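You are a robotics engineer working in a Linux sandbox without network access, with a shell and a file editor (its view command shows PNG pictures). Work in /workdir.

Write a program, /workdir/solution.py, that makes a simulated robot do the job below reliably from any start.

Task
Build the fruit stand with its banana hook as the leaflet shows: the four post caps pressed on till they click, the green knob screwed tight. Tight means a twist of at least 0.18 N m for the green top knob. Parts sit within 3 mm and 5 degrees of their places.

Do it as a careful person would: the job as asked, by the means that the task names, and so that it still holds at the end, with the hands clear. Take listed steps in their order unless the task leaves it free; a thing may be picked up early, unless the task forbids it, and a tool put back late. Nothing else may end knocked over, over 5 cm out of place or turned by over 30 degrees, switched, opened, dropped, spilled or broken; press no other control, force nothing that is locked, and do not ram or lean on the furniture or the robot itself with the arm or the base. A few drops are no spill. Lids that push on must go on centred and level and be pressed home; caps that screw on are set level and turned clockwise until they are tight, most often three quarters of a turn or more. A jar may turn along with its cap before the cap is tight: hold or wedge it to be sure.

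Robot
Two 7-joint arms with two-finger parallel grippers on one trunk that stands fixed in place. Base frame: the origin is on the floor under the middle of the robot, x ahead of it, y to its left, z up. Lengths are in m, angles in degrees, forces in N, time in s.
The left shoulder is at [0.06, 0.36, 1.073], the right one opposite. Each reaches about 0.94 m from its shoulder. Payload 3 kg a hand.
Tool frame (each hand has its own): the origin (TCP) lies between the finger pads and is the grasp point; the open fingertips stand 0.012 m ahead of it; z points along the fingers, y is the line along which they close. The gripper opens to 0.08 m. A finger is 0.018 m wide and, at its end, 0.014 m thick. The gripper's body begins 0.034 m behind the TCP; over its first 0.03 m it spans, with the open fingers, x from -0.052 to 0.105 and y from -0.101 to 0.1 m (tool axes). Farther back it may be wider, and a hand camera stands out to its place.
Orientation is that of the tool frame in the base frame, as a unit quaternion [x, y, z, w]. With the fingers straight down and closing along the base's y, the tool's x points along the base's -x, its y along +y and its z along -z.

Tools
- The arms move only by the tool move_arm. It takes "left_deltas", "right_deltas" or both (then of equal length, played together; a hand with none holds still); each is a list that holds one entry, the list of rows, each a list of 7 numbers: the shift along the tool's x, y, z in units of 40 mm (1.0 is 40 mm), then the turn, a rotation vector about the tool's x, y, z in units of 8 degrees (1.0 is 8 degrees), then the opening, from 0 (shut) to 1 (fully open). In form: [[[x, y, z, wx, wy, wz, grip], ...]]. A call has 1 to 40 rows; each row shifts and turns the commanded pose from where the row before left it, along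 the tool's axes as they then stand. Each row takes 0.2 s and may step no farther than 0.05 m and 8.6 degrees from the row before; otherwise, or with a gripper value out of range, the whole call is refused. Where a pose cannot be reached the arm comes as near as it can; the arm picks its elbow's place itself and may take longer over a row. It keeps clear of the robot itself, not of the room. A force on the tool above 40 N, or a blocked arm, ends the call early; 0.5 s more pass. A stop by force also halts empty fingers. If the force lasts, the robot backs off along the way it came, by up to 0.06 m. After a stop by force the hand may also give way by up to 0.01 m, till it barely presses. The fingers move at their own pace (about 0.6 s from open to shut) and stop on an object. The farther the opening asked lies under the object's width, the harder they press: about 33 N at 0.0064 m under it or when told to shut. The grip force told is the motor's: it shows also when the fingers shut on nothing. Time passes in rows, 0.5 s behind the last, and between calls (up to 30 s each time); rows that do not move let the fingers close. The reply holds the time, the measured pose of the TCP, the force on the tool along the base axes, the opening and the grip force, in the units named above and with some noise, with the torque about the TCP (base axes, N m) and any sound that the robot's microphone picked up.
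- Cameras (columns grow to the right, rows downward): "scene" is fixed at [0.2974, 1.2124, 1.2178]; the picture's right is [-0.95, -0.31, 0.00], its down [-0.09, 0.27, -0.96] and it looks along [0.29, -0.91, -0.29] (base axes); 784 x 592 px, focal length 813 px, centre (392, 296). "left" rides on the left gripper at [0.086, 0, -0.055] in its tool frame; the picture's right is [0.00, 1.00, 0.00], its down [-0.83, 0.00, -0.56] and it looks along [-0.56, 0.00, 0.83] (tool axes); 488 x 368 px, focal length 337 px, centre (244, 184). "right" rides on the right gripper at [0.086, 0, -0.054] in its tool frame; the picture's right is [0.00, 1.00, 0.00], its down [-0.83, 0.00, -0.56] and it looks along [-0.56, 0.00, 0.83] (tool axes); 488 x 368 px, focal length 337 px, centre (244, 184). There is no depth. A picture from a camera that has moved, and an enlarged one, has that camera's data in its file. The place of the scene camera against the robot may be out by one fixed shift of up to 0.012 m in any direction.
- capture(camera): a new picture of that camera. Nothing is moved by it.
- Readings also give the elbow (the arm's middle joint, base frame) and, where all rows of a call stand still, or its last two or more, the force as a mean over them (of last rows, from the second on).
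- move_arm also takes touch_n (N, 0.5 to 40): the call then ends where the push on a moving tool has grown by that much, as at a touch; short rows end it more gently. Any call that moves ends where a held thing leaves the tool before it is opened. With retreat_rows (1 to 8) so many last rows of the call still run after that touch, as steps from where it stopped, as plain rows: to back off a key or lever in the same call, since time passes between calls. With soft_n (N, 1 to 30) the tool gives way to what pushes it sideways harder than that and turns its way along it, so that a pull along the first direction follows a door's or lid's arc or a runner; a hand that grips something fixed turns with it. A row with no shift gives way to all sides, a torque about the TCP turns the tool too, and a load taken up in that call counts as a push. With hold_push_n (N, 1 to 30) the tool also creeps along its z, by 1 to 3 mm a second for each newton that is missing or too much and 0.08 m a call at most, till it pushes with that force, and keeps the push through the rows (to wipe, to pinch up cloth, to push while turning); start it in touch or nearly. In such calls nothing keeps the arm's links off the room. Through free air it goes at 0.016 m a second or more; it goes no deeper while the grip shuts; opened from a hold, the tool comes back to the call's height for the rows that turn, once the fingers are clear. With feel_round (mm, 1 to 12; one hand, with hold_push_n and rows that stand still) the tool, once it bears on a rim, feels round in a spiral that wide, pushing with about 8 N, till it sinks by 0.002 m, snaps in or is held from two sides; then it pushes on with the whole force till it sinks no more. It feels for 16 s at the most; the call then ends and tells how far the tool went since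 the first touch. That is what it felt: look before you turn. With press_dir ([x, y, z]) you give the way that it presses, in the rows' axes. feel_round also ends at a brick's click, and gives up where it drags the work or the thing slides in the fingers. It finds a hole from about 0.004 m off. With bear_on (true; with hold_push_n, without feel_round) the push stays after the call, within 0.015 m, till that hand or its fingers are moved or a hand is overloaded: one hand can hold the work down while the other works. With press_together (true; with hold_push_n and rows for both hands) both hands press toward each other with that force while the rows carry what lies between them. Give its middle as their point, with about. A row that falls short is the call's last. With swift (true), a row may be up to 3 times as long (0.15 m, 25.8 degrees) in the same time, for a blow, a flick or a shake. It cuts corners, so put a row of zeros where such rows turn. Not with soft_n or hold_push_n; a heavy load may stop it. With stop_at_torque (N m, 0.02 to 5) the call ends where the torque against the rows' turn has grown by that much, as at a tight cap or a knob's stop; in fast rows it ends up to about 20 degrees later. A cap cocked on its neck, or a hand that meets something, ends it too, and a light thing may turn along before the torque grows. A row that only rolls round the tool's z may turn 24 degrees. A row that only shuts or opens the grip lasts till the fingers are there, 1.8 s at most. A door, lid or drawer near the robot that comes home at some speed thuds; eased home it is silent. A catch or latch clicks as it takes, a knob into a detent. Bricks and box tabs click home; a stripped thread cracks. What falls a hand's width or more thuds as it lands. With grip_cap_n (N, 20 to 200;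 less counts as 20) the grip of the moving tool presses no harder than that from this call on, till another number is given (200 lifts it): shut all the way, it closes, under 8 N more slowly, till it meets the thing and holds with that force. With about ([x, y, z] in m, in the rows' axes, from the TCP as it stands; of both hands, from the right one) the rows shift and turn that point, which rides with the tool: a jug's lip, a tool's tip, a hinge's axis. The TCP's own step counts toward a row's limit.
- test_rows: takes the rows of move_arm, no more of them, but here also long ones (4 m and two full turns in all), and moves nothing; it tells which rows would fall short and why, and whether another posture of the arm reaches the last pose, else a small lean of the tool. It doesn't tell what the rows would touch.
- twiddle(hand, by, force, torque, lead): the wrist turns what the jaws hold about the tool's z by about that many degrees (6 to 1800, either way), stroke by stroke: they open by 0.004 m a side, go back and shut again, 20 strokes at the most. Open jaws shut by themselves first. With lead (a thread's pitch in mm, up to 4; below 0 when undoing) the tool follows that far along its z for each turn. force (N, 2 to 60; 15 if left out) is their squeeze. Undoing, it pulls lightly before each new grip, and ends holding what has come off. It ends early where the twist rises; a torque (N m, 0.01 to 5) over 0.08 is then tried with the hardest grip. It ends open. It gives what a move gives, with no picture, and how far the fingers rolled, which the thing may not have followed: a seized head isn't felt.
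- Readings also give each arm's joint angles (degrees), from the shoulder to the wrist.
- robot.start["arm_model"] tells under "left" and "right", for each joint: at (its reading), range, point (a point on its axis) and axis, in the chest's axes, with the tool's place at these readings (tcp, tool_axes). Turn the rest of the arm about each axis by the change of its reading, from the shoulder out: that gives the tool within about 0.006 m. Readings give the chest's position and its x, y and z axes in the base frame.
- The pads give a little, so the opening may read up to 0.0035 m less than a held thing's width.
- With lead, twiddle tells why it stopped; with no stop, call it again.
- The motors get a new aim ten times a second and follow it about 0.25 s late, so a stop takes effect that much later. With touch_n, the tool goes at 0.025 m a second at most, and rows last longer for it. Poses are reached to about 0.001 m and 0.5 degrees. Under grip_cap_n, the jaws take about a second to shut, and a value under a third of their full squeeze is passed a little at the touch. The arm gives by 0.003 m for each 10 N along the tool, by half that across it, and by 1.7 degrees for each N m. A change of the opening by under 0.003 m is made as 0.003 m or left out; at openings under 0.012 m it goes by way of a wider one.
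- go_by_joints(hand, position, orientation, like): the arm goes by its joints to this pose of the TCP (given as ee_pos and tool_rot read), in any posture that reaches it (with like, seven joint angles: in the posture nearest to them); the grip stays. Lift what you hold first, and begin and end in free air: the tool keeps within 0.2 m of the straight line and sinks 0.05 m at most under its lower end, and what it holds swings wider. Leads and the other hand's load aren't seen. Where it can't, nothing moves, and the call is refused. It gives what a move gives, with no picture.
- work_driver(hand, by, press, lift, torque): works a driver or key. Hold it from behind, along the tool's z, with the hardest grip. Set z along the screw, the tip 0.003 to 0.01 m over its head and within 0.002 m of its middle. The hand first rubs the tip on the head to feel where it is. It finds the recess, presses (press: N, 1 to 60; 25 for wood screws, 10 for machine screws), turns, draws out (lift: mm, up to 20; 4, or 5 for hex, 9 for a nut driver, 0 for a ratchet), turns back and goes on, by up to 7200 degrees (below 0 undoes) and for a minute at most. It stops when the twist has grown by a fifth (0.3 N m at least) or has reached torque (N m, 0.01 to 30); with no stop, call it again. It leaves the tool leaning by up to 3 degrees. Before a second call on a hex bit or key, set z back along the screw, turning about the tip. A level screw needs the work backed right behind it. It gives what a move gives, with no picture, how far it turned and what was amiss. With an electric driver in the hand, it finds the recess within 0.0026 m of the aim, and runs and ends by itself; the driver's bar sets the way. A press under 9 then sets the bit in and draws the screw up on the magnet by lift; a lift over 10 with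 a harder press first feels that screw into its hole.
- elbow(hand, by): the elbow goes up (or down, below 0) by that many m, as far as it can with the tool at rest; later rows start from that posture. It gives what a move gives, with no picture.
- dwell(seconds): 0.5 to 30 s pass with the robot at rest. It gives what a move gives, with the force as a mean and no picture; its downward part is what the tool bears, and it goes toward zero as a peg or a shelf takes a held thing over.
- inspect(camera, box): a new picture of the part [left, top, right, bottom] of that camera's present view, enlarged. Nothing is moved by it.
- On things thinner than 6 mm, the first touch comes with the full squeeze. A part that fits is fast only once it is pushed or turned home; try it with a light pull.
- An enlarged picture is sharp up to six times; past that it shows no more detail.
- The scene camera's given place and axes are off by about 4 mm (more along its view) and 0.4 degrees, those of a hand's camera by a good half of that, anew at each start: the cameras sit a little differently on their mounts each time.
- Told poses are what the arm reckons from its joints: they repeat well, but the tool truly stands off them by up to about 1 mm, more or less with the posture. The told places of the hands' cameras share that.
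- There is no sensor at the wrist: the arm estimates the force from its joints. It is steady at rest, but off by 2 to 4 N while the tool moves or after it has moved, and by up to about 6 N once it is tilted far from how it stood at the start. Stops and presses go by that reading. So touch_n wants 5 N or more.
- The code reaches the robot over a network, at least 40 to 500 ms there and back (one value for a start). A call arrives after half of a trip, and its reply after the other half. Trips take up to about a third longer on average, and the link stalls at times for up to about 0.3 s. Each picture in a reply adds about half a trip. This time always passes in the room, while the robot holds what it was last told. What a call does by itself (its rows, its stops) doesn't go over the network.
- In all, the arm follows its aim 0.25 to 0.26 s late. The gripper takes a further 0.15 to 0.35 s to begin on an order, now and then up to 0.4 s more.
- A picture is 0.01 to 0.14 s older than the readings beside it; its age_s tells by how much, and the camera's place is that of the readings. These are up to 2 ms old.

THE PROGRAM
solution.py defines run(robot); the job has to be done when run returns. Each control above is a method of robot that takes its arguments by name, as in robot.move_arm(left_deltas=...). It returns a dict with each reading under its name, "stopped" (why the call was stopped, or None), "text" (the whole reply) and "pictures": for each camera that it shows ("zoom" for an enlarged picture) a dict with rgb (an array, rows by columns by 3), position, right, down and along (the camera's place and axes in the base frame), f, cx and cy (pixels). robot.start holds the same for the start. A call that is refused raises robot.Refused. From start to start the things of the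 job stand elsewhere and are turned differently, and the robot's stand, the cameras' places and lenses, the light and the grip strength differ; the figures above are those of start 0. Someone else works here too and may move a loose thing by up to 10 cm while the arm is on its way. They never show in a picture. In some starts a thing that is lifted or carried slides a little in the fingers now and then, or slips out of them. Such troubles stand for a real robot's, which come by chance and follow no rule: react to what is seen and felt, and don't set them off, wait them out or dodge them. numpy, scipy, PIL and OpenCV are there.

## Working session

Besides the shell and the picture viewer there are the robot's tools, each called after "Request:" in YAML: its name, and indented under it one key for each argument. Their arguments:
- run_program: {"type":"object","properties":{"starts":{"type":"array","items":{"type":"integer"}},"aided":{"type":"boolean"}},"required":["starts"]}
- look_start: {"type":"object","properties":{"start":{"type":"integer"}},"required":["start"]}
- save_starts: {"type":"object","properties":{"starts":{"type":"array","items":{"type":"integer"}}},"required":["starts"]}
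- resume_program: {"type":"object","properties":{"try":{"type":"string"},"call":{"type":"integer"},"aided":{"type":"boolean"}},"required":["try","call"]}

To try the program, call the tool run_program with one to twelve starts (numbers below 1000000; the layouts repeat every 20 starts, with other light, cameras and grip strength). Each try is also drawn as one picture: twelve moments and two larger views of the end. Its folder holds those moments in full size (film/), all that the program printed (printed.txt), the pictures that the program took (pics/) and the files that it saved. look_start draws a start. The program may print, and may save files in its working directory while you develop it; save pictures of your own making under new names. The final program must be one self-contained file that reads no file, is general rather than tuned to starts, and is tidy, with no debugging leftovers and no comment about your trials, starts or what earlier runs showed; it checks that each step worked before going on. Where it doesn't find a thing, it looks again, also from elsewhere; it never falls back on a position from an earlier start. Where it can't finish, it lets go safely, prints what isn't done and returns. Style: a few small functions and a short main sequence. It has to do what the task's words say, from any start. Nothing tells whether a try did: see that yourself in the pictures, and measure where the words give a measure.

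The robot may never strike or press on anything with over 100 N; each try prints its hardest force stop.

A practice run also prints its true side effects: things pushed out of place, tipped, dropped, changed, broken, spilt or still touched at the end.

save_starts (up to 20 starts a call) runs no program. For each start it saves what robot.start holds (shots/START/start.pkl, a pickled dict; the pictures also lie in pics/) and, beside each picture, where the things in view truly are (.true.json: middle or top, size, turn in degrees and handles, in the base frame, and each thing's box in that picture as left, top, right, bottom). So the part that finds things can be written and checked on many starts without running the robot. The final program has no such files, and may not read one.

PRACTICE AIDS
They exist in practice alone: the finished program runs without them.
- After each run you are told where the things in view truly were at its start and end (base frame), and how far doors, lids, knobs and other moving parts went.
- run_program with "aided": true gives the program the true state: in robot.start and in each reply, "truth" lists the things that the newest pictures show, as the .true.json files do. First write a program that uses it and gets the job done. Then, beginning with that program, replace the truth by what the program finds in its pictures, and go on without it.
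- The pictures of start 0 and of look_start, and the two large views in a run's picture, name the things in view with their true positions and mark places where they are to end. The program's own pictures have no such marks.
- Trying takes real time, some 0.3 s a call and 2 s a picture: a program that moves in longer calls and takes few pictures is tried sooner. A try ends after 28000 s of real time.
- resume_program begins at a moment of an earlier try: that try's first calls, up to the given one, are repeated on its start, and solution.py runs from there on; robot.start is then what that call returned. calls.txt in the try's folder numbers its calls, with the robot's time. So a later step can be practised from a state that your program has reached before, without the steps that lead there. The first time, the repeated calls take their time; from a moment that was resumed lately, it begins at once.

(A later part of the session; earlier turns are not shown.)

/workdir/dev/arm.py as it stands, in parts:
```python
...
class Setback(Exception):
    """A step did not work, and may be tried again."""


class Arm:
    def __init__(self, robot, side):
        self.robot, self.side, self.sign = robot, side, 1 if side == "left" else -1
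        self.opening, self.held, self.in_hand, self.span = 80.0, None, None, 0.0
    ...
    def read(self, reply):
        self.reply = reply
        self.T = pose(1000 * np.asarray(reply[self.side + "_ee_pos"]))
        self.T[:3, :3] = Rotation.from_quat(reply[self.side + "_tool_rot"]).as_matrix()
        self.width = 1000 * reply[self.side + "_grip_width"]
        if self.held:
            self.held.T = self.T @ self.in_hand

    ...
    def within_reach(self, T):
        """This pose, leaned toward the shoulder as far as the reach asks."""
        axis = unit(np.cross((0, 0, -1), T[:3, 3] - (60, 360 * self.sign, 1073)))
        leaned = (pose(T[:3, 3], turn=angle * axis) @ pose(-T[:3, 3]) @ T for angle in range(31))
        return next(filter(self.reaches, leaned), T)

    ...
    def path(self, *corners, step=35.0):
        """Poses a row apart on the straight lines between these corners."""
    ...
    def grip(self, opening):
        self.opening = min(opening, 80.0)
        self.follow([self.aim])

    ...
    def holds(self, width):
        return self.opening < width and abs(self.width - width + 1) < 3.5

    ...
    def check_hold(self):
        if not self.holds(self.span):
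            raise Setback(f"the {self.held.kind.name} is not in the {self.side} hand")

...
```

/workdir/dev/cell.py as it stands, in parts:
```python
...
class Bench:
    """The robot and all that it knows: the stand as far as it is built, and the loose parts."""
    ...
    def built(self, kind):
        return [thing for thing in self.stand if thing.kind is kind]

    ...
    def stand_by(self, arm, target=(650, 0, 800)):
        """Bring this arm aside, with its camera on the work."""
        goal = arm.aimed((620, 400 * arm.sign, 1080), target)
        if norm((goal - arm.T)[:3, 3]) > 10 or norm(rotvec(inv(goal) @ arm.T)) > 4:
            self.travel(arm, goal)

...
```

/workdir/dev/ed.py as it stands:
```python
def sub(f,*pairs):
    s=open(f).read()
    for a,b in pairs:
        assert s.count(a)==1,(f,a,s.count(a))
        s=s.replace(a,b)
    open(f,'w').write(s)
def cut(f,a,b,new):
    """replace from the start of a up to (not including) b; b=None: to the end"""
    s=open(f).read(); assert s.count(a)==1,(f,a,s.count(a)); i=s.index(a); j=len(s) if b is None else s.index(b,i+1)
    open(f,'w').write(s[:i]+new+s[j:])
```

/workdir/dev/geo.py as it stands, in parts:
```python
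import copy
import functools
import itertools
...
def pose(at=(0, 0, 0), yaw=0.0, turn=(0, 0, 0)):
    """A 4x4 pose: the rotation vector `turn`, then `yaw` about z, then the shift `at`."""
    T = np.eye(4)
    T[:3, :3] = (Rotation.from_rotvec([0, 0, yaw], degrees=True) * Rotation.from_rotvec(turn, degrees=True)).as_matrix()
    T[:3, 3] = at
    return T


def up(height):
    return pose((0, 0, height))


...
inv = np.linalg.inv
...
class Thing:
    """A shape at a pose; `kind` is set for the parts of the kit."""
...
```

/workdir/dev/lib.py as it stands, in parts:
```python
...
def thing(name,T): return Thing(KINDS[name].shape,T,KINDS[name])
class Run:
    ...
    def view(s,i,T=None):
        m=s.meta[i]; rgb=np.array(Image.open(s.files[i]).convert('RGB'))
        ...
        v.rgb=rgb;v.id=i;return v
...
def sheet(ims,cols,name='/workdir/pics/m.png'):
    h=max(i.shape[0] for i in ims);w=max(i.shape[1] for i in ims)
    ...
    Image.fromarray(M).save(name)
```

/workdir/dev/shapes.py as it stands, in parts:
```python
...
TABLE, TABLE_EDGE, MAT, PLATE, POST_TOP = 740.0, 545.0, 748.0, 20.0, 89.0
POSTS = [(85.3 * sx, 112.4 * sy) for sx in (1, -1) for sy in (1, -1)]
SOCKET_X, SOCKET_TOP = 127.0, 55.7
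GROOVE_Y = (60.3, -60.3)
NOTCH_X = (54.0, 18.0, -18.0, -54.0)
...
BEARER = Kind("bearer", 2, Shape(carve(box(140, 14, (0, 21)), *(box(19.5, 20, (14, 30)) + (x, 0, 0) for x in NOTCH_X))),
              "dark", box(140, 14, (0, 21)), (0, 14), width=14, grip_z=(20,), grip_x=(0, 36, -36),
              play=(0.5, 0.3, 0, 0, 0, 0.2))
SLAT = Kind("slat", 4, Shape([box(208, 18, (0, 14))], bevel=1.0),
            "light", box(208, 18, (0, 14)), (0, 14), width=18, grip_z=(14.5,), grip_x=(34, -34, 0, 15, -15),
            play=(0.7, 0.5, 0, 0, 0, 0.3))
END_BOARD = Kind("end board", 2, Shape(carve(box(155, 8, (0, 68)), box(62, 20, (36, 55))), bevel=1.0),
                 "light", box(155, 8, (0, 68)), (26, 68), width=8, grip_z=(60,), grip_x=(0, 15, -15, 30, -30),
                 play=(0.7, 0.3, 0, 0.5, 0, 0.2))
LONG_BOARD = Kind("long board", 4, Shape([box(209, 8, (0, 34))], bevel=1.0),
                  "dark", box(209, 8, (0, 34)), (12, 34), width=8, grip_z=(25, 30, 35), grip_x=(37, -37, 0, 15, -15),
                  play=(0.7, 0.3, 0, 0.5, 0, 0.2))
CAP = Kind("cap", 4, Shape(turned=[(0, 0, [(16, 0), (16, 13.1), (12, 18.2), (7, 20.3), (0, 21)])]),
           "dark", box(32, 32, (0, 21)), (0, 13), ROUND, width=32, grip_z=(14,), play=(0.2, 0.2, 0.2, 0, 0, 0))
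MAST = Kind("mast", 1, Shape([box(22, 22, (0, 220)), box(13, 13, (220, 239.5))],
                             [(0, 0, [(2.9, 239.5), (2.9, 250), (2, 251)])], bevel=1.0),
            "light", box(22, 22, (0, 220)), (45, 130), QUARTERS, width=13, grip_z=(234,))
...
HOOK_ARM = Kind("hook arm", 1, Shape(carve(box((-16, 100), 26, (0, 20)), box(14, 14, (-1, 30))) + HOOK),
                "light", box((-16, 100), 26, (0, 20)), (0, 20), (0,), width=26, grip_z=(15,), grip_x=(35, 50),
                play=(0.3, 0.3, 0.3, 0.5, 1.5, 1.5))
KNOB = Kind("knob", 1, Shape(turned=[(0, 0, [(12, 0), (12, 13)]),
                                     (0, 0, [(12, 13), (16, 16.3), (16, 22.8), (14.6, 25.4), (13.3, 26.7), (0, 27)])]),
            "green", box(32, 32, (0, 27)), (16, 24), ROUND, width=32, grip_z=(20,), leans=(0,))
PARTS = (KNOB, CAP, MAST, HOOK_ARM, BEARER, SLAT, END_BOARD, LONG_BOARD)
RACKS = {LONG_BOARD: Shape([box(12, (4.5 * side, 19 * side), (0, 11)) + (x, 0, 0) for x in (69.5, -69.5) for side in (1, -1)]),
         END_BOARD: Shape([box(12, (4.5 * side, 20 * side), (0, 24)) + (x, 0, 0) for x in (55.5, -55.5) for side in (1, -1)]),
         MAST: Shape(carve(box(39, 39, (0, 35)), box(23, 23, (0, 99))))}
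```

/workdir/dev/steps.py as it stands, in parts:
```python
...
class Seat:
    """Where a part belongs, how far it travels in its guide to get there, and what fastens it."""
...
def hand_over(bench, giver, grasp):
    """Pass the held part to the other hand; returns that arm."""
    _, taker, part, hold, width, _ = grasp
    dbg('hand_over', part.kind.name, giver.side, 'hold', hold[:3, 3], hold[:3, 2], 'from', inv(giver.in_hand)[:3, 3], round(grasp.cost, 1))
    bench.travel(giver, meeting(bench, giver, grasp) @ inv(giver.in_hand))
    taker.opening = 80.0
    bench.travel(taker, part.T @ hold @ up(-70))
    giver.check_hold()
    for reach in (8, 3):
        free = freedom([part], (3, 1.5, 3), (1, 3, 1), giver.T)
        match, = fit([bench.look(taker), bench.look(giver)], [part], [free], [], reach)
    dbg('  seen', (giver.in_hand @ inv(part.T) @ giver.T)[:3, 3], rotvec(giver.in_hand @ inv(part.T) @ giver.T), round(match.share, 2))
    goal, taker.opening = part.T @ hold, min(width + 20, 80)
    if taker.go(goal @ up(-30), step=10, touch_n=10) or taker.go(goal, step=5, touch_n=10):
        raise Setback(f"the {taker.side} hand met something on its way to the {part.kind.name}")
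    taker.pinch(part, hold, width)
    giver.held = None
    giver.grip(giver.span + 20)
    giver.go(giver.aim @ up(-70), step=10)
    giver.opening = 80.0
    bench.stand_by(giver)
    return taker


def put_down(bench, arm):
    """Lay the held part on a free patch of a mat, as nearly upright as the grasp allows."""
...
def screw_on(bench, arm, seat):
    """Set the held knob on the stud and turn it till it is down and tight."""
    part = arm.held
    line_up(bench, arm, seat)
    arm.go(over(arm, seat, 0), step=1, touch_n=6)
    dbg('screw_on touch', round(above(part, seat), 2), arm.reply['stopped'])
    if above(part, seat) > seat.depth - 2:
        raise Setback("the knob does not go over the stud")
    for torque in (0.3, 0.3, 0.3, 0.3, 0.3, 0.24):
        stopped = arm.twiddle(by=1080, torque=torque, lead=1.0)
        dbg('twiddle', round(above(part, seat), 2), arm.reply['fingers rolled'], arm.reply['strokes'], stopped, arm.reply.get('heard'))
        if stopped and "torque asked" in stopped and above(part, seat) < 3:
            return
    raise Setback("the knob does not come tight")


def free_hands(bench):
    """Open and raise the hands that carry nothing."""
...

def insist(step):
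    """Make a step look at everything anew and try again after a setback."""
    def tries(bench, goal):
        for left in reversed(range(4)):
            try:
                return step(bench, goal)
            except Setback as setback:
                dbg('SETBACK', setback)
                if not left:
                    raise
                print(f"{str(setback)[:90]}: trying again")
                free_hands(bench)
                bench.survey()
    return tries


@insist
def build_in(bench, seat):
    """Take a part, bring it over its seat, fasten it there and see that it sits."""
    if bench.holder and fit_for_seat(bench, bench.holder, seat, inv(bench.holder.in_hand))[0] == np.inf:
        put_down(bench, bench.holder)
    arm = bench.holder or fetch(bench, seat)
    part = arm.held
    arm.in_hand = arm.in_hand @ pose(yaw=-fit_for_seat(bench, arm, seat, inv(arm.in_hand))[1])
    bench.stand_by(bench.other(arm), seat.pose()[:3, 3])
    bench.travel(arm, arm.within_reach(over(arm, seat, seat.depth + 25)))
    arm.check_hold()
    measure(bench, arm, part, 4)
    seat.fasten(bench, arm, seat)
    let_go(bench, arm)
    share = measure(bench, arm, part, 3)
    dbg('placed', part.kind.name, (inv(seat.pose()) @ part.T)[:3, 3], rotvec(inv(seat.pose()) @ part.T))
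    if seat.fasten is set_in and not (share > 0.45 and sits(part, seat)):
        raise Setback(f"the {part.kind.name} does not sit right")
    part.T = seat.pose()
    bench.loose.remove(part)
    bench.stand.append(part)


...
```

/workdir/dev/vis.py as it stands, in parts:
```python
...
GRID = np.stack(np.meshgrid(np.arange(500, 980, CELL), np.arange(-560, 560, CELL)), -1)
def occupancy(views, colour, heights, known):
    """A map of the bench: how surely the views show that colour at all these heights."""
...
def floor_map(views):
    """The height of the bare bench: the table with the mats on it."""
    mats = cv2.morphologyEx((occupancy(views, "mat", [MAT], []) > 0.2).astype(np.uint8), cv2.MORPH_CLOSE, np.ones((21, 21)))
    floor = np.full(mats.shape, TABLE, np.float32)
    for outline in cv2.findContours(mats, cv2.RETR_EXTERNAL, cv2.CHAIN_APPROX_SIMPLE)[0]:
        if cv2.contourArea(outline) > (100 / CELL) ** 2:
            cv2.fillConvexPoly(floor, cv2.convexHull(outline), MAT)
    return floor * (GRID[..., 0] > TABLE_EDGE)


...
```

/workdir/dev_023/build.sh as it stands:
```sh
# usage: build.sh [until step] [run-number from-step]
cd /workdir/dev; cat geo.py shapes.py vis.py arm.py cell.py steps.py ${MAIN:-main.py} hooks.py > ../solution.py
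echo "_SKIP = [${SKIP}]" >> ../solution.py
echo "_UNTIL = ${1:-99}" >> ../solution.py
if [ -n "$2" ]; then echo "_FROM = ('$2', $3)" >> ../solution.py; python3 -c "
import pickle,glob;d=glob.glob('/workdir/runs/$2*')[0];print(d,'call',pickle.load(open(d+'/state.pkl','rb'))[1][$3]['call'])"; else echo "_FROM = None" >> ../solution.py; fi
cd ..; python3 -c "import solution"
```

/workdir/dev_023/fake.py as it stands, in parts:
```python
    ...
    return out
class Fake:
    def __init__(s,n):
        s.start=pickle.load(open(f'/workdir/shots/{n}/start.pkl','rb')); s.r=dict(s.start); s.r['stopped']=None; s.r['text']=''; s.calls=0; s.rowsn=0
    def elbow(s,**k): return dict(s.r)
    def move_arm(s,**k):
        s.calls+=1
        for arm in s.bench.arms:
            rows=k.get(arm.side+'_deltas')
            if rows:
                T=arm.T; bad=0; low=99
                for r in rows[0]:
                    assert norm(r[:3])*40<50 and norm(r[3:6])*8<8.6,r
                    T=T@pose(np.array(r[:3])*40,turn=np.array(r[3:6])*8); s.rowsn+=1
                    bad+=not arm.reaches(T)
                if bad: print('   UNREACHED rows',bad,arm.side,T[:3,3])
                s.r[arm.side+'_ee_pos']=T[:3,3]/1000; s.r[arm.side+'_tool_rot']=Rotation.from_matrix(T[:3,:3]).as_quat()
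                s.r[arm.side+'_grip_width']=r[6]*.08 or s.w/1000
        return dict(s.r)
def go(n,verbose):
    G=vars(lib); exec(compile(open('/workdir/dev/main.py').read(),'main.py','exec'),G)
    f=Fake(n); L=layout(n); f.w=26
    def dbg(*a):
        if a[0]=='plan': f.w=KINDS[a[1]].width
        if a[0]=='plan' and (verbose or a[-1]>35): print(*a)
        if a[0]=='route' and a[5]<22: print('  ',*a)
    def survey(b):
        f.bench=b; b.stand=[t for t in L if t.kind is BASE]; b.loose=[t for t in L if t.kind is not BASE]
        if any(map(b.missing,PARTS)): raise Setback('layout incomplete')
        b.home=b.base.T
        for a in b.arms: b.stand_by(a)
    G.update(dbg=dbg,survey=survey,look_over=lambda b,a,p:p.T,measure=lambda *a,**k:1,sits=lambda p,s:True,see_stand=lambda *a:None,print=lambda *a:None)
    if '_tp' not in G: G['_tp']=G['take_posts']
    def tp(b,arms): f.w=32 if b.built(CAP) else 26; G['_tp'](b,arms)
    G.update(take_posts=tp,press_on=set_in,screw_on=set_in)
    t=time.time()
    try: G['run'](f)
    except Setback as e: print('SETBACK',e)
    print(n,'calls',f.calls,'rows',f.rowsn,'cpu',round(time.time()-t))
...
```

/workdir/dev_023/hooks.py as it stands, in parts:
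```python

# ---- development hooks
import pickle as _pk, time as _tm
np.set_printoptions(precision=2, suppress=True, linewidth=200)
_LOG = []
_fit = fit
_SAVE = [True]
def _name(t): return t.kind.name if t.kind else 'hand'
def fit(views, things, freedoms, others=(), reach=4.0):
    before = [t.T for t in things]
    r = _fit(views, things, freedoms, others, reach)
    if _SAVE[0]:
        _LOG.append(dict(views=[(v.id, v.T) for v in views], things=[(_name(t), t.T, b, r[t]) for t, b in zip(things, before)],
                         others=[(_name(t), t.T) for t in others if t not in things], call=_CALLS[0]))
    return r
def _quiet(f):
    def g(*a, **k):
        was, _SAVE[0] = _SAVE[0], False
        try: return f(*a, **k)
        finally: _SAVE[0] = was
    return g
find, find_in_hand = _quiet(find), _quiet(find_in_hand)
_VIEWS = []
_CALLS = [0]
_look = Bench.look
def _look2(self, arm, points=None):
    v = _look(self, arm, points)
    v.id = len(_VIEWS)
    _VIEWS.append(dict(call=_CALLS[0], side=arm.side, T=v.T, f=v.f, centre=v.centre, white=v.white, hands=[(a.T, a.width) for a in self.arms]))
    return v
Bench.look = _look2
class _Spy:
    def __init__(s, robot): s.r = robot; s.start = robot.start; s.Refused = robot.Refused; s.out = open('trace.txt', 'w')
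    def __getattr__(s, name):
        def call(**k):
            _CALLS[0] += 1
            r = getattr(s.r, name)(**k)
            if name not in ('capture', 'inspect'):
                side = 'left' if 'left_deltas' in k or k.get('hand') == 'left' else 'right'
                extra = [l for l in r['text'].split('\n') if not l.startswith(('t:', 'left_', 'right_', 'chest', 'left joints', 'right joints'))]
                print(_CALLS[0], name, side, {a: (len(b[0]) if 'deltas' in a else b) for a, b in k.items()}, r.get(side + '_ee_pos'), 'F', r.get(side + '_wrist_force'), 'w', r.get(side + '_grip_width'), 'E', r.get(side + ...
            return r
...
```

```bash
cd /workdir/dev; cat lib.py ed.py t8.py t9.py ov.py t.sh ev.sh tr.sh; cat build.sh; nproc; free -g | head -2
```

```text
"""offline helpers: from lib import *"""
import pickle,glob,json,sys,os,time
from PIL import Image
_d=os.path.dirname(os.path.abspath(__file__))
for _f in 'geo shapes vis search arm cell steps'.split():
    if os.path.exists(f'{_d}/{_f}.py'): exec(compile(open(f'{_d}/{_f}.py').read(),f'{_d}/{_f}.py','exec'))
np.set_printoptions(precision=2,suppress=True,linewidth=200)
KINDS={k.name:k for k in (BASE,*PARTS)}
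def thing(name,T): return Thing(KINDS[name].shape,T,KINDS[name])
class Run:
    def __init__(s,pat):
        s.dir=sorted(glob.glob(f'/workdir/runs/{pat}*'))[-1]
        s.meta,s.log=pickle.load(open(s.dir+'/log.pkl','rb'))[:2]
        s.files=sorted((f for f in glob.glob(s.dir+'/pics/*.png') if not os.path.basename(f).startswith('000')),key=lambda f:int(os.path.basename(f).split('_')[0]))
    def view(s,i,T=None):
        m=s.meta[i]; rgb=np.array(Image.open(s.files[i]).convert('RGB'))
        v=View(dict(rgb=rgb,f=m['f'],cx=m['centre'][0]+.5,cy=m['centre'][1]+.5),m['T'] if T is None else T,m['white'],[Thing(hand_shape(round(w)),H) for H,w in m['hands']])
        v.rgb=rgb;v.id=i;return v
    def show(s,k,scale=1.6,before=False):
        L=s.log[k]; th=[thing(n,b if before else T) for n,T,b,r in L['things']]; ot=[thing(n,T) for n,T in L['others'] if n in KINDS]
        return [draw(s.view(i,None if before else T),th,ot,scale) for i,T in L['views']]
def draw(view,things,others=(),scale=2,col=(255,0,255)):
    im=cv2.resize(view.rgb.astype(np.uint8),None,fx=scale,fy=scale,interpolation=cv2.INTER_CUBIC)
    for th in things:
        p,t=view.edges(th,[*things,*others])
        for u in view.project(p): cv2.circle(im,tuple(int(a) for a in np.round(((u+.5)*scale-.5)*16)),18,col if th.kind is BASE else (0,255,255),-1,cv2.LINE_AA,4)
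    return im
def sheet(ims,cols,name='/workdir/pics/m.png'):
    h=max(i.shape[0] for i in ims);w=max(i.shape[1] for i in ims)
    M=np.zeros((h*((len(ims)+cols-1)//cols),w*cols,3),np.uint8)
    for k,i in enumerate(ims): M[(k//cols)*h:(k//cols)*h+i.shape[0],(k%cols)*w:(k%cols)*w+i.shape[1]]=i
    Image.fromarray(M).save(name)
def sub(f,*pairs):
    s=open(f).read()
    for a,b in pairs:
        assert s.count(a)==1,(f,a,s.count(a))
        s=s.replace(a,b)
    open(f,'w').write(s)
def cut(f,a,b,new):
    """replace from the start of a up to (not including) b; b=None: to the end"""
    s=open(f).read(); assert s.count(a)==1,(f,a,s.count(a)); i=s.index(a); j=len(s) if b is None else s.index(b,i+1)
    open(f,'w').write(s[:i]+new+s[j:])
"""first survey on logged tours"""
from lib import *
import lib
low=[]
lib.dbg=lambda *a: low.append(a[1:]) if a[0].strip()=='find' else 0
for pat in sys.argv[1:]:
    r=Run(pat); start,states=pickle.load(open(r.dir+'/state.pkl','rb'))
    class R: pass
    R.start=start; b=Bench(R); vs=[r.view(i) for i in range(6)]
    b.tour=lambda shift:{b.arms[0]:vs[:3],b.arms[1]:vs[3:]}
    low.clear(); t=time.time(); b.survey()
    old=[T for n,T in states[2]['loose']]
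    d=[min(norm((p.T-T)[:2,3]) for T in old) for p in b.loose]
    print(pat,round(time.time()-t),'missing',[k.name for k in PARTS if b.missing(k)],'z',{round(p.T[2,3],1) for p in b.loose},'moved',np.round(max(d),1),'mount',[(a.mount-m)[:3,3].round(1) for a,(m,o) in zip(b.arms,states[2]['arms'])])
    print('    ',[(l[0],l[3]) for l in low])
sheet([np.dstack([(b.floor-740)*30]*3).astype(np.uint8)],1)
"""search on logged tours: t9.py run:call ..."""
from lib import *
import lib
lib.dbg=(lambda *a: print(*a) if a[0]=='  cand' else 0) if os.environ.get('V') else lambda *a:0
ims=[]
for arg in sys.argv[1:]:
    pat,call=arg.split(':'); call=int(call)
    r=Run(pat); start,states=pickle.load(open(r.dir+'/state.pkl','rb'))
    st=[s for s in states.values() if s['call']<call][-1]
    stand,loose=([thing(n,T) for n,T in st[k]] for k in('stand','loose'))
    racks=[Thing(RACKS[KINDS[n]],T) for n,T in states[2]['loose'] if KINDS[n] in RACKS and T[0,3]>560]
    pl=[l for l in open(r.dir+'/trace.txt') if l.startswith('#') and ' plan ' in l and int(l.split()[1])<call][-1]
    at=np.array(pl.split('[')[1].split(']')[0].split(),float)
    part=min(loose,key=lambda t:norm(t.T[:3,3]-at)); loose.remove(part)
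    m=[m for m in r.meta if m['call']<=call][-1]
    mv=[l for l in open(r.dir+'/trace.txt') if l[0]!='#' and int(l.split()[0])<=call][-1]
    last=pose(1000*np.array(mv.split('} [')[1].split(']')[0].split(','),float))
    idx=[i for i,m in enumerate(r.meta) if m['call']>call][:6]; vs=[r.view(i) for i in idx]
    floor=floor_map([r.view(i) for i in range(6)])
    b=refit(vs,BASE,stand[0].T,[]).thing; M=b.T@inv(stand[0].T)
    for t in stand: t.T=M@t.T
    known=stand+loose+racks
    t0=time.time(); th,share,_=search(vs,part.kind,last[:3,3],known,floor)
    print(arg,part.kind.name,'last',last[:3,3].round(),'->',th.middle.round(1),th.T[:3,0],th.T[:3,2],round(share,2),'clear',round(clearance(th,known),1),round(time.time()-t0),'s')
    for v in sorted(vs,key=lambda v:norm(v.project(th.T[:3,3])-v.centre))[:2]:
        im=draw(v,[th],known,1.5); c=np.clip(v.project(th.middle)*1.5,170,np.array(im.shape[1::-1])-170).astype(int)
        ims.append(im[c[1]-170:c[1]+170,c[0]-170:c[0]+170])
sheet(ims,4)
if os.environ.get('C'):
    ims=[]
    for v in vs[3:]: ims.append(np.dstack([clues(v,part.kind.colour,known)[0]*255]*3).astype(np.uint8))
    sheet(ims+[v.rgb for v in vs[3:]],3)
"""ov.py run call [call...] : overlays of the last fit at these calls"""
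from lib import *
r=Run(sys.argv[1]); ims=[]
for c in sys.argv[2:]:
    ks=[k for k,L in enumerate(r.log) if L['call']==abs(int(c))]
    ims+=r.show(ks[-1]) if int(c)>0 else [cv2.resize(r.view(i).rgb,None,fx=1.6,fy=1.6,interpolation=cv2.INTER_CUBIC) for i,_ in r.log[ks[-1]]['views']]
sheet(ims,2)
W=${W:-170} sh /workdir/dev/tr.sh "$@" | sed -e 's/np.float64//g; s/\(\.[0-9][0-9]\)[0-9]*/\1/g; s/stopped in row.*as was.*/TOUCH/' | grep -v -E '^[0-9]+ .*TOUCH'
# ev.sh RUN [n before]: lines leading up to each setback
W=${W:-190} sh /workdir/dev/tr.sh $1 | sed -e 's/np.float64//g; s/\(\.[0-9][0-9]\)[0-9]*/\1/g' | grep -v '   find ' | grep -B${2:-3} -m${3:-99} SETBACK
# tr.sh run [from call] [to call] : compact trace; V=1 also shows the calls
f=$(ls -d /workdir/runs/$1* | tail -1)/trace.txt
awk -v a=${2:-0} -v b=${3:-99999} '{n=($1=="#")?$2:$1; if(n>=a&&n<=b)print}' $f | sed -e 's/move_arm //; s/_deltas//g; s/  */ /g; s/\[ /[/g; s/ \]/]/g; s/-0\. /0 /g; s/-0\.\]/0]/g' | { if [ -n "$V" ]; then grep -v ' route .* room [23]'; else grep -E '^#|stop|touch:|click|thud|left the|sound|heard' | grep -v ' route .* room [23]' | grep -v ' lag '; fi; } | cut -c1-${W:-200}
# usage: build.sh [until step] [run-number from-step]
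cd /workdir/dev; cat geo.py shapes.py vis.py search.py arm.py cell.py steps.py ${MAIN:-main.py} hooks.py > ../solution.py
echo "_SKIP = [${SKIP}]" >> ../solution.py
echo "_UNTIL = ${1:-99}" >> ../solution.py
if [ -n "$2" ]; then echo "_FROM = ('$2', $3)" >> ../solution.py; python3 -c "
import pickle,glob;d=glob.glob('/workdir/runs/$2*')[0];print(d,'call',pickle.load(open(d+'/state.pkl','rb'))[1][$3]['call'])"; else echo "_FROM = None" >> ../solution.py; fi
cd ..; python3 -c "import solution"
2
               total        used        free      shared  buff/cache   available
Mem:               3           0           3           0           0           3
```

```bash
cd /workdir/dev; cat > /tmp/e1.py <<'EOF'
from ed import *
sub('arm.py',
("""        return self.opening < width and abs(self.width - width + 1) < 3.5""","""        return self.opening < width and -3.4 < self.width - width < 1.6"""),
("""    \"\"\"A step did not work, and may be tried again.\"\"\"
""","""    \"\"\"A step did not work, and may be tried again.\"\"\"


class Failure(Exception):
    \"\"\"A step did not work, and trying again would not help.\"\"\"
"""))
sub('steps.py',
("""    giver.check_hold()
    for reach in (8, 3):""","""    giver.read(taker.reply)
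    giver.check_hold()
    for reach in (8, 3):"""),
("""    raise Setback("the knob does not come tight")""","""    raise Failure("the knob does not come tight")"""))
cut('steps.py','def insist(step):','@insist\ndef build_in','''def insist(step):
    """Make a step look at everything anew and try again after a setback; each second time with a new grasp."""
    def tries(bench, *goal):
        for attempt in range(6):
            try:
                if attempt:
                    free_hands(bench)
                    bench.survey()
                if bench.holder and attempt % 2 == 0:
                    put_down(bench, bench.holder)
                return step(bench, *goal)
            except Setback as setback:
                dbg('SETBACK', setback)
                print(f"Setback: {str(setback)[:90]}")
        raise Failure("a step went wrong six times")
    return tries


''')
open('main.py','w').write('''

# ---------------------------------------------------------------- the job

def on(thing, at, yaw=0):
    """A pose on a thing, which follows the thing."""
    return lambda: thing.T @ pose(at, yaw)


def in_notches(bench, x):
    """The pose of a slat, which follows both bearers."""
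    def place():
        left, right = ((inv(bench.base.T) @ bearer.T)[0, 3] for bearer in bench.built(BEARER))
        return bench.base.T @ pose((x + (left + right) / 2, 0, 28), 90 - np.degrees((left - right) / np.ptp(GROOVE_Y)))
    return place


def assemble(bench):
    """The leaflet's steps. The base is drawn within the arms' reach for them, and pushed back at the end."""
    survey(bench)
    base, home = bench.base, bench.base.T
    slide(bench, pose((680, 15, TABLE)))
    for y in GROOVE_Y:
        build_in(bench, Seat(BEARER, on(base, (0, y, 14)), 6, set_in))
    slide(bench, pose((621, 0, TABLE)))
    for x in NOTCH_X:
        build_in(bench, Seat(SLAT, in_notches(bench, x), 7, set_in))
    for y in (112.4, -112.4):
        build_in(bench, Seat(END_BOARD, on(base, (0, y, PLATE)), POST_TOP - PLATE, set_in))
    for z, x in itertools.product((PLATE, PLATE + 34), (85.3, -85.3)):
        build_in(bench, Seat(LONG_BOARD, on(base, (x, 0, z), 90), POST_TOP - z, set_in))
    for x, y in POSTS:
        build_in(bench, Seat(CAP, on(base, (x, y, POST_TOP)), 8, press_on))
    build_in(bench, Seat(MAST, on(base, (SOCKET_X, 0, PLATE)), SOCKET_TOP - PLATE, set_in))
    mast, = bench.built(MAST)
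    build_in(bench, Seat(HOOK_ARM, on(mast, (0, 0, 220), 180), 19.5, set_in))
    build_in(bench, Seat(KNOB, on(mast, (0, 0, 240)), 11, screw_on))
    slide(bench, home)


def withdraw(bench):
    """Lay down what is still held, and take both hands clear of the work."""
    free_hands(bench)
    if bench.holder:
        with contextlib.suppress(Setback):
            put_down(bench, bench.holder)
    for arm in bench.arms:
        with contextlib.suppress(Setback):
            bench.stand_by(arm)


def run(robot):
    bench = Bench(robot)
    try:
        assemble(bench)
        print("The fruit stand is built.")
    except (Setback, Failure, robot.Refused) as trouble:
        dbg('FAILED', trouble)
        left = [f"{kind.name} ({kind.count - len(bench.built(kind))})" for kind in PARTS if len(bench.built(kind)) < kind.count]
        print(f"Stopped: {trouble}. Not built in: {', '.join(left) or 'nothing, but the stand is not back in its place'}.")
    with contextlib.suppress(robot.Refused):
        withdraw(bench)


survey = insist(Bench.survey)
''')
sub('geo.py',("import copy\n","import contextlib\nimport copy\n"))
open('hooks.py','w').write('''

# ---- development hooks
import pickle as _pk, time as _tm
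np.set_printoptions(precision=2, suppress=True, linewidth=200)
_LOG = []
_fit = fit
_SAVE = [True]
def _name(t): return t.kind.name if t.kind else 'hand'
def fit(views, things, freedoms, others=(), reach=4.0):
    before = [t.T for t in things]
    r = _fit(views, things, freedoms, others, reach)
    if _SAVE[0]:
        _LOG.append(dict(views=[(v.id, v.T) for v in views], things=[(_name(t), t.T, b, m.share) for t, b, m in zip(things, before, r)],
                         others=[(_name(t), t.T) for t in others if t not in things], call=_CALLS[0]))
    return r
def _quiet(f):
    def g(*a, **k):
        was, _SAVE[0] = _SAVE[0], False
        try: return f(*a, **k)
        finally: _SAVE[0] = was
    return g
find, find_in_hand, _search = _quiet(find), _quiet(find_in_hand), _quiet(search)
_SEARCHES = []
def search(views, kind, near, known, floor):
    m = _search(views, kind, near, known, floor)
    _SEARCHES.append(dict(call=_CALLS[0], views=[(v.id, v.T) for v in views], kind=kind.name, near=near, T=m.thing.T, share=m.share,
        known=[(t.kind.name if t.kind else next('rack ' + k.name for k in RACKS if RACKS[k] is t.shape), t.T) for t in known]))
    _FLOOR[:] = [floor]
    return m
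_FLOOR = []
_VIEWS = []
_CALLS = [0]
_look = Bench.look
def _look2(self, arm, points=None):
    v = _look(self, arm, points)
    v.id = len(_VIEWS)
    _VIEWS.append(dict(call=_CALLS[0], side=arm.side, T=v.T, f=v.f, centre=v.centre, white=v.white, hands=[(a.T, a.width) for a in self.arms]))
    return v
Bench.look = _look2
class _Spy:
    def __init__(s, robot): s.r = robot; s.start = robot.start; s.Refused = robot.Refused; s.out = open('trace.txt', 'w')
    def __getattr__(s, name):
        def call(**k):
            _CALLS[0] += 1
            r = getattr(s.r, name)(**k)
            if name not in ('capture', 'inspect'):
                side = 'left' if 'left_deltas' in k or k.get('hand') == 'left' else 'right'
                extra = [l for l in r['text'].split('\\n') if not l.startswith(('t:', 'left_', 'right_', 'chest', 'left joints', 'right joints'))]
                print(_CALLS[0], name, side, {a: (len(b[0]) if 'deltas' in a else b) for a, b in k.items()}, r.get(side + '_ee_pos'), 'F', r.get(side + '_wrist_force'), 'w', r.get(side + '_grip_width'), 'E', r.get(side + '_elbow'), 'J', r.get(side + '_joint angles'), r['stopped'] or '', *extra, file=s.out, flush=True)
            return r
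        return call
_SPY = []
def dbg(*a): print('#', _CALLS[0], *a, file=_SPY[0].out, flush=True)
_STEP = [0]
_DEPTH = [0]
_STATES = {}
_RNG = []
_DROP_AT = [None]
_follow = Arm.follow
def _follow2(self, poses, **o):
    if self.held and _DROP_AT[0] is not None and self.opening == 0 and len(poses) > 1:
        if o or _DROP_AT[0] < len(poses):
            k, _DROP_AT[0] = _DROP_AT[0], None
            if not o:
                _follow(self, poses[:k + 1])
                if _RNG[0].random() < _TILT:
                    self.go(self.within_reach(up(30) @ self.aim)); self.go(self.aim @ pose(turn=(_RNG[0].choice([-1, 1]) * 20, _RNG[0].choice([-1, 1]) * 20, 0)))
                dbg('TEST DROP', self.held.kind.name, self.held.middle)
                self.grip(self.span + 25); self.grip(0)
                return 'test drop'
        else: _DROP_AT[0] -= len(poses)
    return _follow(self, poses, **o)
Arm.follow = _follow2
def _step(f):
    def g(bench, *a, **k):
        if _DEPTH[0]: return f(bench, *a, **k)
        _STEP[0] += 1
        if _STEP[0] in _SKIP: return
        _STATES[_STEP[0]] = dict(call=_CALLS[0], arms=[(a.mount, a.opening) for a in bench.arms],
                                 **{key: [(t.kind.name, t.T) for t in getattr(bench, key)] for key in ('stand', 'loose')})
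        dbg('=== STEP', _STEP[0], getattr(getattr(a[0], 'kind', 0), 'name', '') if a else '', 'wall', round(_tm.time() - _T0))
        if _STEP[0] > _UNTIL: raise _Done()
        _DEPTH[0] += 1
        _DROP_AT[0] = None
        if a and isinstance(a[0], Seat) and _RNG[0].random() < _DROPS.get(_STEP[0], 0): _DROP_AT[0] = int(_RNG[0].integers(2, 26))
        try: return f(bench, *a, **k)
        except Failure as e:
            if not _DROPS or not a or not isinstance(a[0], Seat) or a[0].kind in (BEARER, MAST): raise
            print('SKIPPED', _STEP[0], a[0].kind.name); dbg('SKIPPED', e)
            withdraw(bench)
            junk = [p for p in bench.loose + bench.lost if p is bench.in_work or p in bench.lost or (p.kind is a[0].kind and (p.T[2, 2] < 0.995 or p.T[2, 3] > MAT + 3))]
            if any(p.kind is a[0].kind and p.kind in (SLAT, END_BOARD, LONG_BOARD, CAP) for p in junk) or not junk: raise
        finally: _DEPTH[0] -= 1; _dump()
    return g
class _Done(BaseException): pass
survey, slide, build_in = map(_step, (survey, slide, build_in))
_run = run
_T0 = _tm.time()
def _dump():
    _pk.dump((_VIEWS, _LOG, _SEARCHES, _FLOOR), open('log.pkl', 'wb')); _pk.dump((_SPY[0].start, _STATES), open('state.pkl', 'wb'))
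def run(robot):
    spy = _Spy(robot); _SPY.append(spy)
    _RNG.append(np.random.default_rng(int(robot.start['pictures']['left']['rgb'].sum())))
    try: _run(spy)
    except _Done: pass
    finally: _dump()
''')
open('build.sh','w').write('''# usage: SKIP="2,3" DROPS="{3:.5}" TILT=.5 build.sh [until step]
cd /workdir/dev; cat geo.py shapes.py vis.py search.py arm.py cell.py steps.py ${MAIN:-main.py} hooks.py > ../solution.py
echo "_SKIP = [${SKIP}]" >> ../solution.py
echo "_UNTIL = ${1:-99}" >> ../solution.py
echo "_DROPS = dict(${DROPS})" >> ../solution.py
echo "_TILT = ${TILT:-0}" >> ../solution.py
cd ..; python3 -c "import solution"
''')
sub('fake.py',
("""        f.bench=b; b.stand=""","""        b.floor=FLOOR; b.racks=[Thing(RACKS[t.kind],t.T) for t in L if t.kind in RACKS]
        f.bench=b; b.stand="""),
("def go(n,verbose):","FLOOR=np.where(GRID[...,0]>TABLE_EDGE,np.where(abs(GRID[...,1])>190,MAT,TABLE),0).astype(np.float32)\ndef go(n,verbose):"),
("class Fake:\n","class Fake:\n    Refused=KeyError\n"),
("print=lambda *a:None","print=lambda *a:print(*a) if 'built' not in a[0][-8:] else 0"),
)
EOF
python3 /tmp/e1.py; sed -i 's/print=lambda \*a:print(\*a)/print=lambda *a:sys.stdout.write(a[0]+"\\n")/' fake.py; time python3 fake.py 0 0 1 2 3 4 5 2>&1 | tail -40
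```

```text
Traceback (most recent call last):
  File "/workdir/dev/fake.py", line 61, in <module>
    for n in sys.argv[2:]: go(int(n),int(sys.argv[1]))
                           ~~^^^^^^^^^^^^^^^^^^^^^^^^^
  File "/workdir/dev/fake.py", line 58, in go
    try: G['run'](f)
         ~~~~~~~~^^^
  File "main.py", line 22, in run
    build_in(bench, Seat(BEARER, on(base, (0, y, 14)), 6, set_in))
    ~~~~~~~~^^^^^^^^^^^^^^^^^^^^^^^^^^^^^^^^^^^^^^^^^^^^^^^^^^^^^^
  File "/workdir/dev/steps.py", line 444, in tries
    return step(bench, goal)
  File "/workdir/dev/steps.py", line 460, in build_in
    arm = bench.holder or fetch(bench, seat)
                          ~~~~~^^^^^^^^^^^^^
  File "/workdir/dev/steps.py", line 269, in fetch
    if grasp := plan_grasp(bench, seat, parts):
                ~~~~~~~~~~^^^^^^^^^^^^^^^^^^^^
  File "/workdir/dev/steps.py", line 62, in plan_grasp
    cost += fit_for_seat(bench, arm, seat, hold)[0]
            ~~~~~~~~~~~~^^^^^^^^^^^^^^^^^^^^^^^^
  File "/workdir/dev/steps.py", line 44, in fit_for_seat
    return min(((cost + drawback(bench, arm, T, seat.kind.width + 5, seat.depth + 4, *spare), turn)
  File "/workdir/dev/steps.py", line 44, in <genexpr>
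    return min(((cost + drawback(bench, arm, T, seat.kind.width + 5, seat.depth + 4, *spare), turn)
                        ~~~~~~~~^^^^^^^^^^^^^^^^^^^^^^^^^^^^^^^^^^^^^^^^^^^^^^^^^^^^^^^^^^^^
  File "/workdir/dev/steps.py", line 29, in drawback
    if not (arm.reaches(T) and arm.reaches(up(lift) @ T)) or headroom(hand, bench.floor) < 0.5:
                                                             ~~~~~~~~^^^^^^^^^^^^^^^^^^^
  File "/workdir/dev/search.py", line 120, in headroom
    return (points[:, 2] - heights[cells(points)]).min()
                           ~~~~~~~^^^^^^^^^^^^^^^
TypeError: 'NoneType' object is not subscriptableTraceback (most recent call last):
  File "/tmp/e1.py", line 1, in <module>
    from ed import *
ModuleNotFoundError: No module named 'ed'

real	0m0.553s
user	0m0.665s
sys	0m0.044s
```

```bash
cd /workdir/dev; time python3 t8.py 023_start128 023_start123 023_start122 023_start115 2>&1 | cut -c1-250
```

```text
023_start128 7 missing [] z {np.float64(748.0)} moved 40.0 mount [array([-0.,  0., -0.]), array([-0. ,  0.1, -0.1])]
     [('end board', np.float64(0.34))]
023_start123 7 missing [] z {np.float64(748.0), np.float64(740.0)} moved 1.0 mount [array([-0.1,  0. ,  0. ]), array([-0. ,  0.2, -0.2])]
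     []
023_start122 7 missing [] z {np.float64(748.0)} moved 0.4 mount [array([ 0., -0.,  0.]), array([ 0. , -0. ,  0.1])]
     [('end board', np.float64(0.3)), ('end board', np.float64(0.21))]
023_start115 7 missing [] z {np.float64(748.0)} moved 0.2 mount [array([ 0.1, -0. ,  0. ]), array([-0. ,  0.2, -0.1])]
     [('slat', np.float64(0.58)), ('slat', np.float64(0.55))]
real	0m29.511s
user	0m40.174s
sys	0m0.884s
```

```bash
cd /workdir/dev; PYTHONPATH=. python3 /tmp/e1.py; sed -i 's/print=lambda \*a:print(\*a)/print=lambda *a:sys.stdout.write(a[0]+"\\n")/' fake.py; time python3 fake.py 0 0 1 2 3 4 5 2>&1 | tail -40; python3 t8.py 023_start123 | cut -c1-200
```

```text
   route right [594.7 -97.4 925. ] 90 room 20.700000000000074 18
plan slat left [713. 325. 748.] hold [-34.    0.   14.5] [ 0.  0. -1.] cant 0.0 head -90.0 cost 38.6
plan end board right [ 876. -227.  748.] hold [15. -0. 61.] [-0.14  0.   -0.99] cant 7.000000000000001 head 91.0 cost 42.5
0 calls 374 rows 2225 cpu 8
plan slat left [710. 313. 748.] hold [34.  -0.  14.5] [-0.  0. -1.] cant 0.0 head -92.0 cost 38.6
1 calls 374 rows 2207 cpu 8
plan slat left [713. 325. 748.] hold [-34.    0.   14.5] [ 0.  0. -1.] cant 0.0 head -90.0 cost 38.6
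2 calls 374 rows 2250 cpu 11
plan slat left [713. 325. 748.] hold [-34.    0.   14.5] [ 0.  0. -1.] cant 0.0 head -90.0 cost 38.6
3 calls 374 rows 2240 cpu 10
plan slat left [711. 310. 748.] hold [-34.    0.   14.5] [ 0.  0. -1.] cant 0.0 head -89.0 cost 38.5
4 calls 374 rows 2209 cpu 9
plan slat left [713. 325. 748.] hold [-34.    0.   14.5] [ 0.  0. -1.] cant 0.0 head -90.0 cost 38.6
5 calls 374 rows 2230 cpu 10
023_start123 10 missing [] z {np.float64(748.0), np.float64(740.0)} moved 1.0 mount [array([-0.1,  0. ,  0. ]), array([-0. ,  0.2, -0.2])]
     []
real	0m56.292s
user	0m56.357s
sys	0m0.056s
```

View /workdir/pics/m.png

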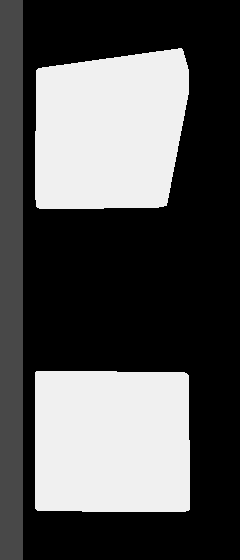

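```bash
cd /workdir/dev; cat > /tmp/f1.py <<'EOF'
from lib import *
ims=[]
for d in sorted(glob.glob('/workdir/runs/023_*'))+sorted(glob.glob('/workdir/runs/022_*')):
    r=Run(os.path.basename(d)); vs=[r.view(i) for i in range(6)]
    o=occupancy(vs,'mat',[MAT],[]); f=floor_map(vs)
    ims.append(cv2.resize(np.dstack([o*255,o*255,(f==MAT)*160]).astype(np.uint8),None,fx=.6,fy=.6,interpolation=cv2.INTER_AREA))
sheet(ims,8)
EOF
PYTHONPATH=. python3 /tmp/f1.py
```

```text
Traceback (most recent call last):
  File "/tmp/f1.py", line 1, in <module>
    from lib import *
  File "/workdir/dev/lib.py", line 6, in <module>
    if os.path.exists(f'{_d}/{_f}.py'): exec(compile(open(f'{_d}/{_f}.py').read(),f'{_d}/{_f}.py','exec'))
                                        ~~~~^^^^^^^^^^^^^^^^^^^^^^^^^^^^^^^^^^^^^^^^^^^^^^^^^^^^^^^^^^^^^^
  File "/workdir/dev/geo.py", line 8, in <module>
    import cv2
ModuleNotFoundError: No module named 'cv2'
```

View /workdir/pics/m.png

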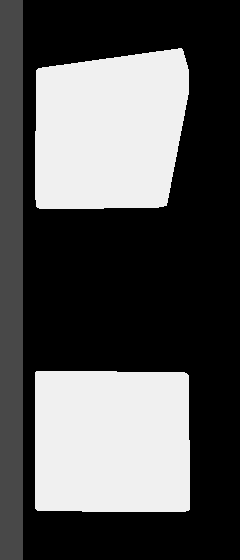

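```bash
cd /workdir/dev; python3 - < /tmp/f1.py
```

```text
(no output)
```

View /workdir/pics/m.png

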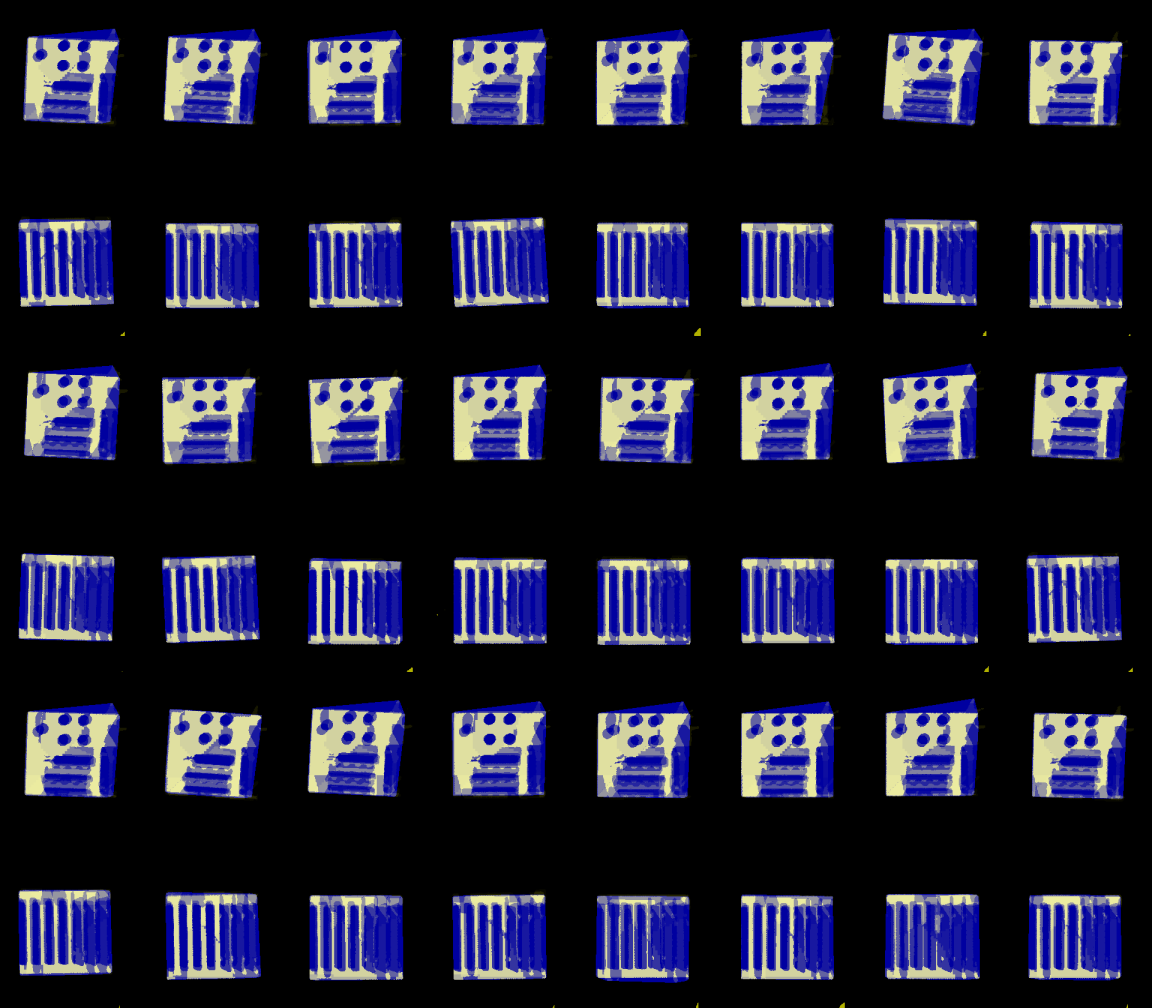

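```bash
cd /workdir/dev; python3 - <<'EOF'
from ed import *
sub('vis.py',("""[MAT], []) > 0.2).astype""","""[MAT], []) > 0.3).astype"""),
("""cv2.fillConvexPoly(floor, cv2.convexHull(outline), MAT)""","""cv2.fillConvexPoly(floor, np.round(cv2.boxPoints(cv2.minAreaRect(outline))).astype(np.int32), MAT)"""))
EOF
cat > /tmp/f2.py <<'EOF'
from lib import *
for d in sorted(glob.glob('/workdir/runs/023_*'))+sorted(glob.glob('/workdir/runs/022_*')):
    r=Run(os.path.basename(d)); vs=[r.view(i) for i in range(6)]
    f=floor_map(vs)
    out=[]
    for o in cv2.findContours(np.uint8(f==MAT),cv2.RETR_EXTERNAL,cv2.CHAIN_APPROX_SIMPLE)[0]:
        c,s,a=cv2.minAreaRect(o); out.append((round(500+2*c[0]),round(2*c[1]-560),sorted(round(2*x) for x in s),round((a+45)%90-45)))
    print(os.path.basename(d),out)
EOF
python3 - < /tmp/f2.py
```

```text
023_start112 [(720, 316, [284, 312], -1), (736, -293, [282, 311], 3)]
023_start115 [(727, 324, [284, 310], -1), (727, -292, [284, 313], 3)]
023_start116 [(725, 324, [283, 310], -1), (723, -290, [280, 310], 0)]
023_start121 [(723, 313, [288, 314], -3), (721, -285, [284, 312], 2)]
023_start122 [(720, 320, [276, 304], 0), (722, -285, [282, 308], 0)]
023_start123 [(724, 323, [278, 308], 0), (724, -284, [280, 304], 0)]
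023_start124 [(721, 312, [284, 310], 1), (728, -296, [287, 317], 4)]
023_start125 [(726, 325, [282, 308], 0), (724, -284, [282, 310], 1)]
023_start126 [(721, 310, [284, 313], 2), (738, -293, [280, 308], 3)]
023_start127 [(721, 316, [282, 310], -2), (716, -280, [286, 314], -1)]
023_start128 [(721, 327, [281, 310], 1), (730, -281, [282, 315], -2)]
023_start129 [(726, 324, [280, 308], 0), (725, -287, [278, 310], 0)]
022_start100 [(726, 326, [284, 308], 0), (735, -282, [282, 312], 1)]
022_start102 [(727, 322, [280, 306], 0), (725, -288, [280, 306], 0)]
022_start111 [(725, 323, [278, 306], 0), (723, -285, [285, 314], -3)]
022_start112 [(719, 317, [282, 310], -1), (736, -293, [284, 309], 3)]
022_start113 [(717, 306, [280, 310], -1), (740, -286, [284, 311], 2)]
022_start114 [(726, 320, [284, 308], -1), (729, -287, [282, 309], 4)]
022_start115 [(727, 325, [282, 310], 0), (726, -293, [284, 313], 3)]
022_start116 [(724, 323, [282, 308], -1), (724, -290, [280, 308], 0)]
022_start117 [(723, 322, [272, 306], 0), (725, -283, [282, 310], 1)]
022_start118 [(723, 324, [280, 306], 0), (723, -283, [282, 310], 1)]
022_start119 [(729, 321, [286, 310], -1), (726, -287, [278, 308], 0)]
022_start120 [(722, 321, [278, 304], 0), (736, -281, [282, 312], 1)]
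```

```bash
cd /workdir; SKIP="7,8" DROPS="{3:.6,4:.4,6:.6,9:.4,10:.7,11:.5}" sh dev/build.sh 11
```

```text
(no output)
```

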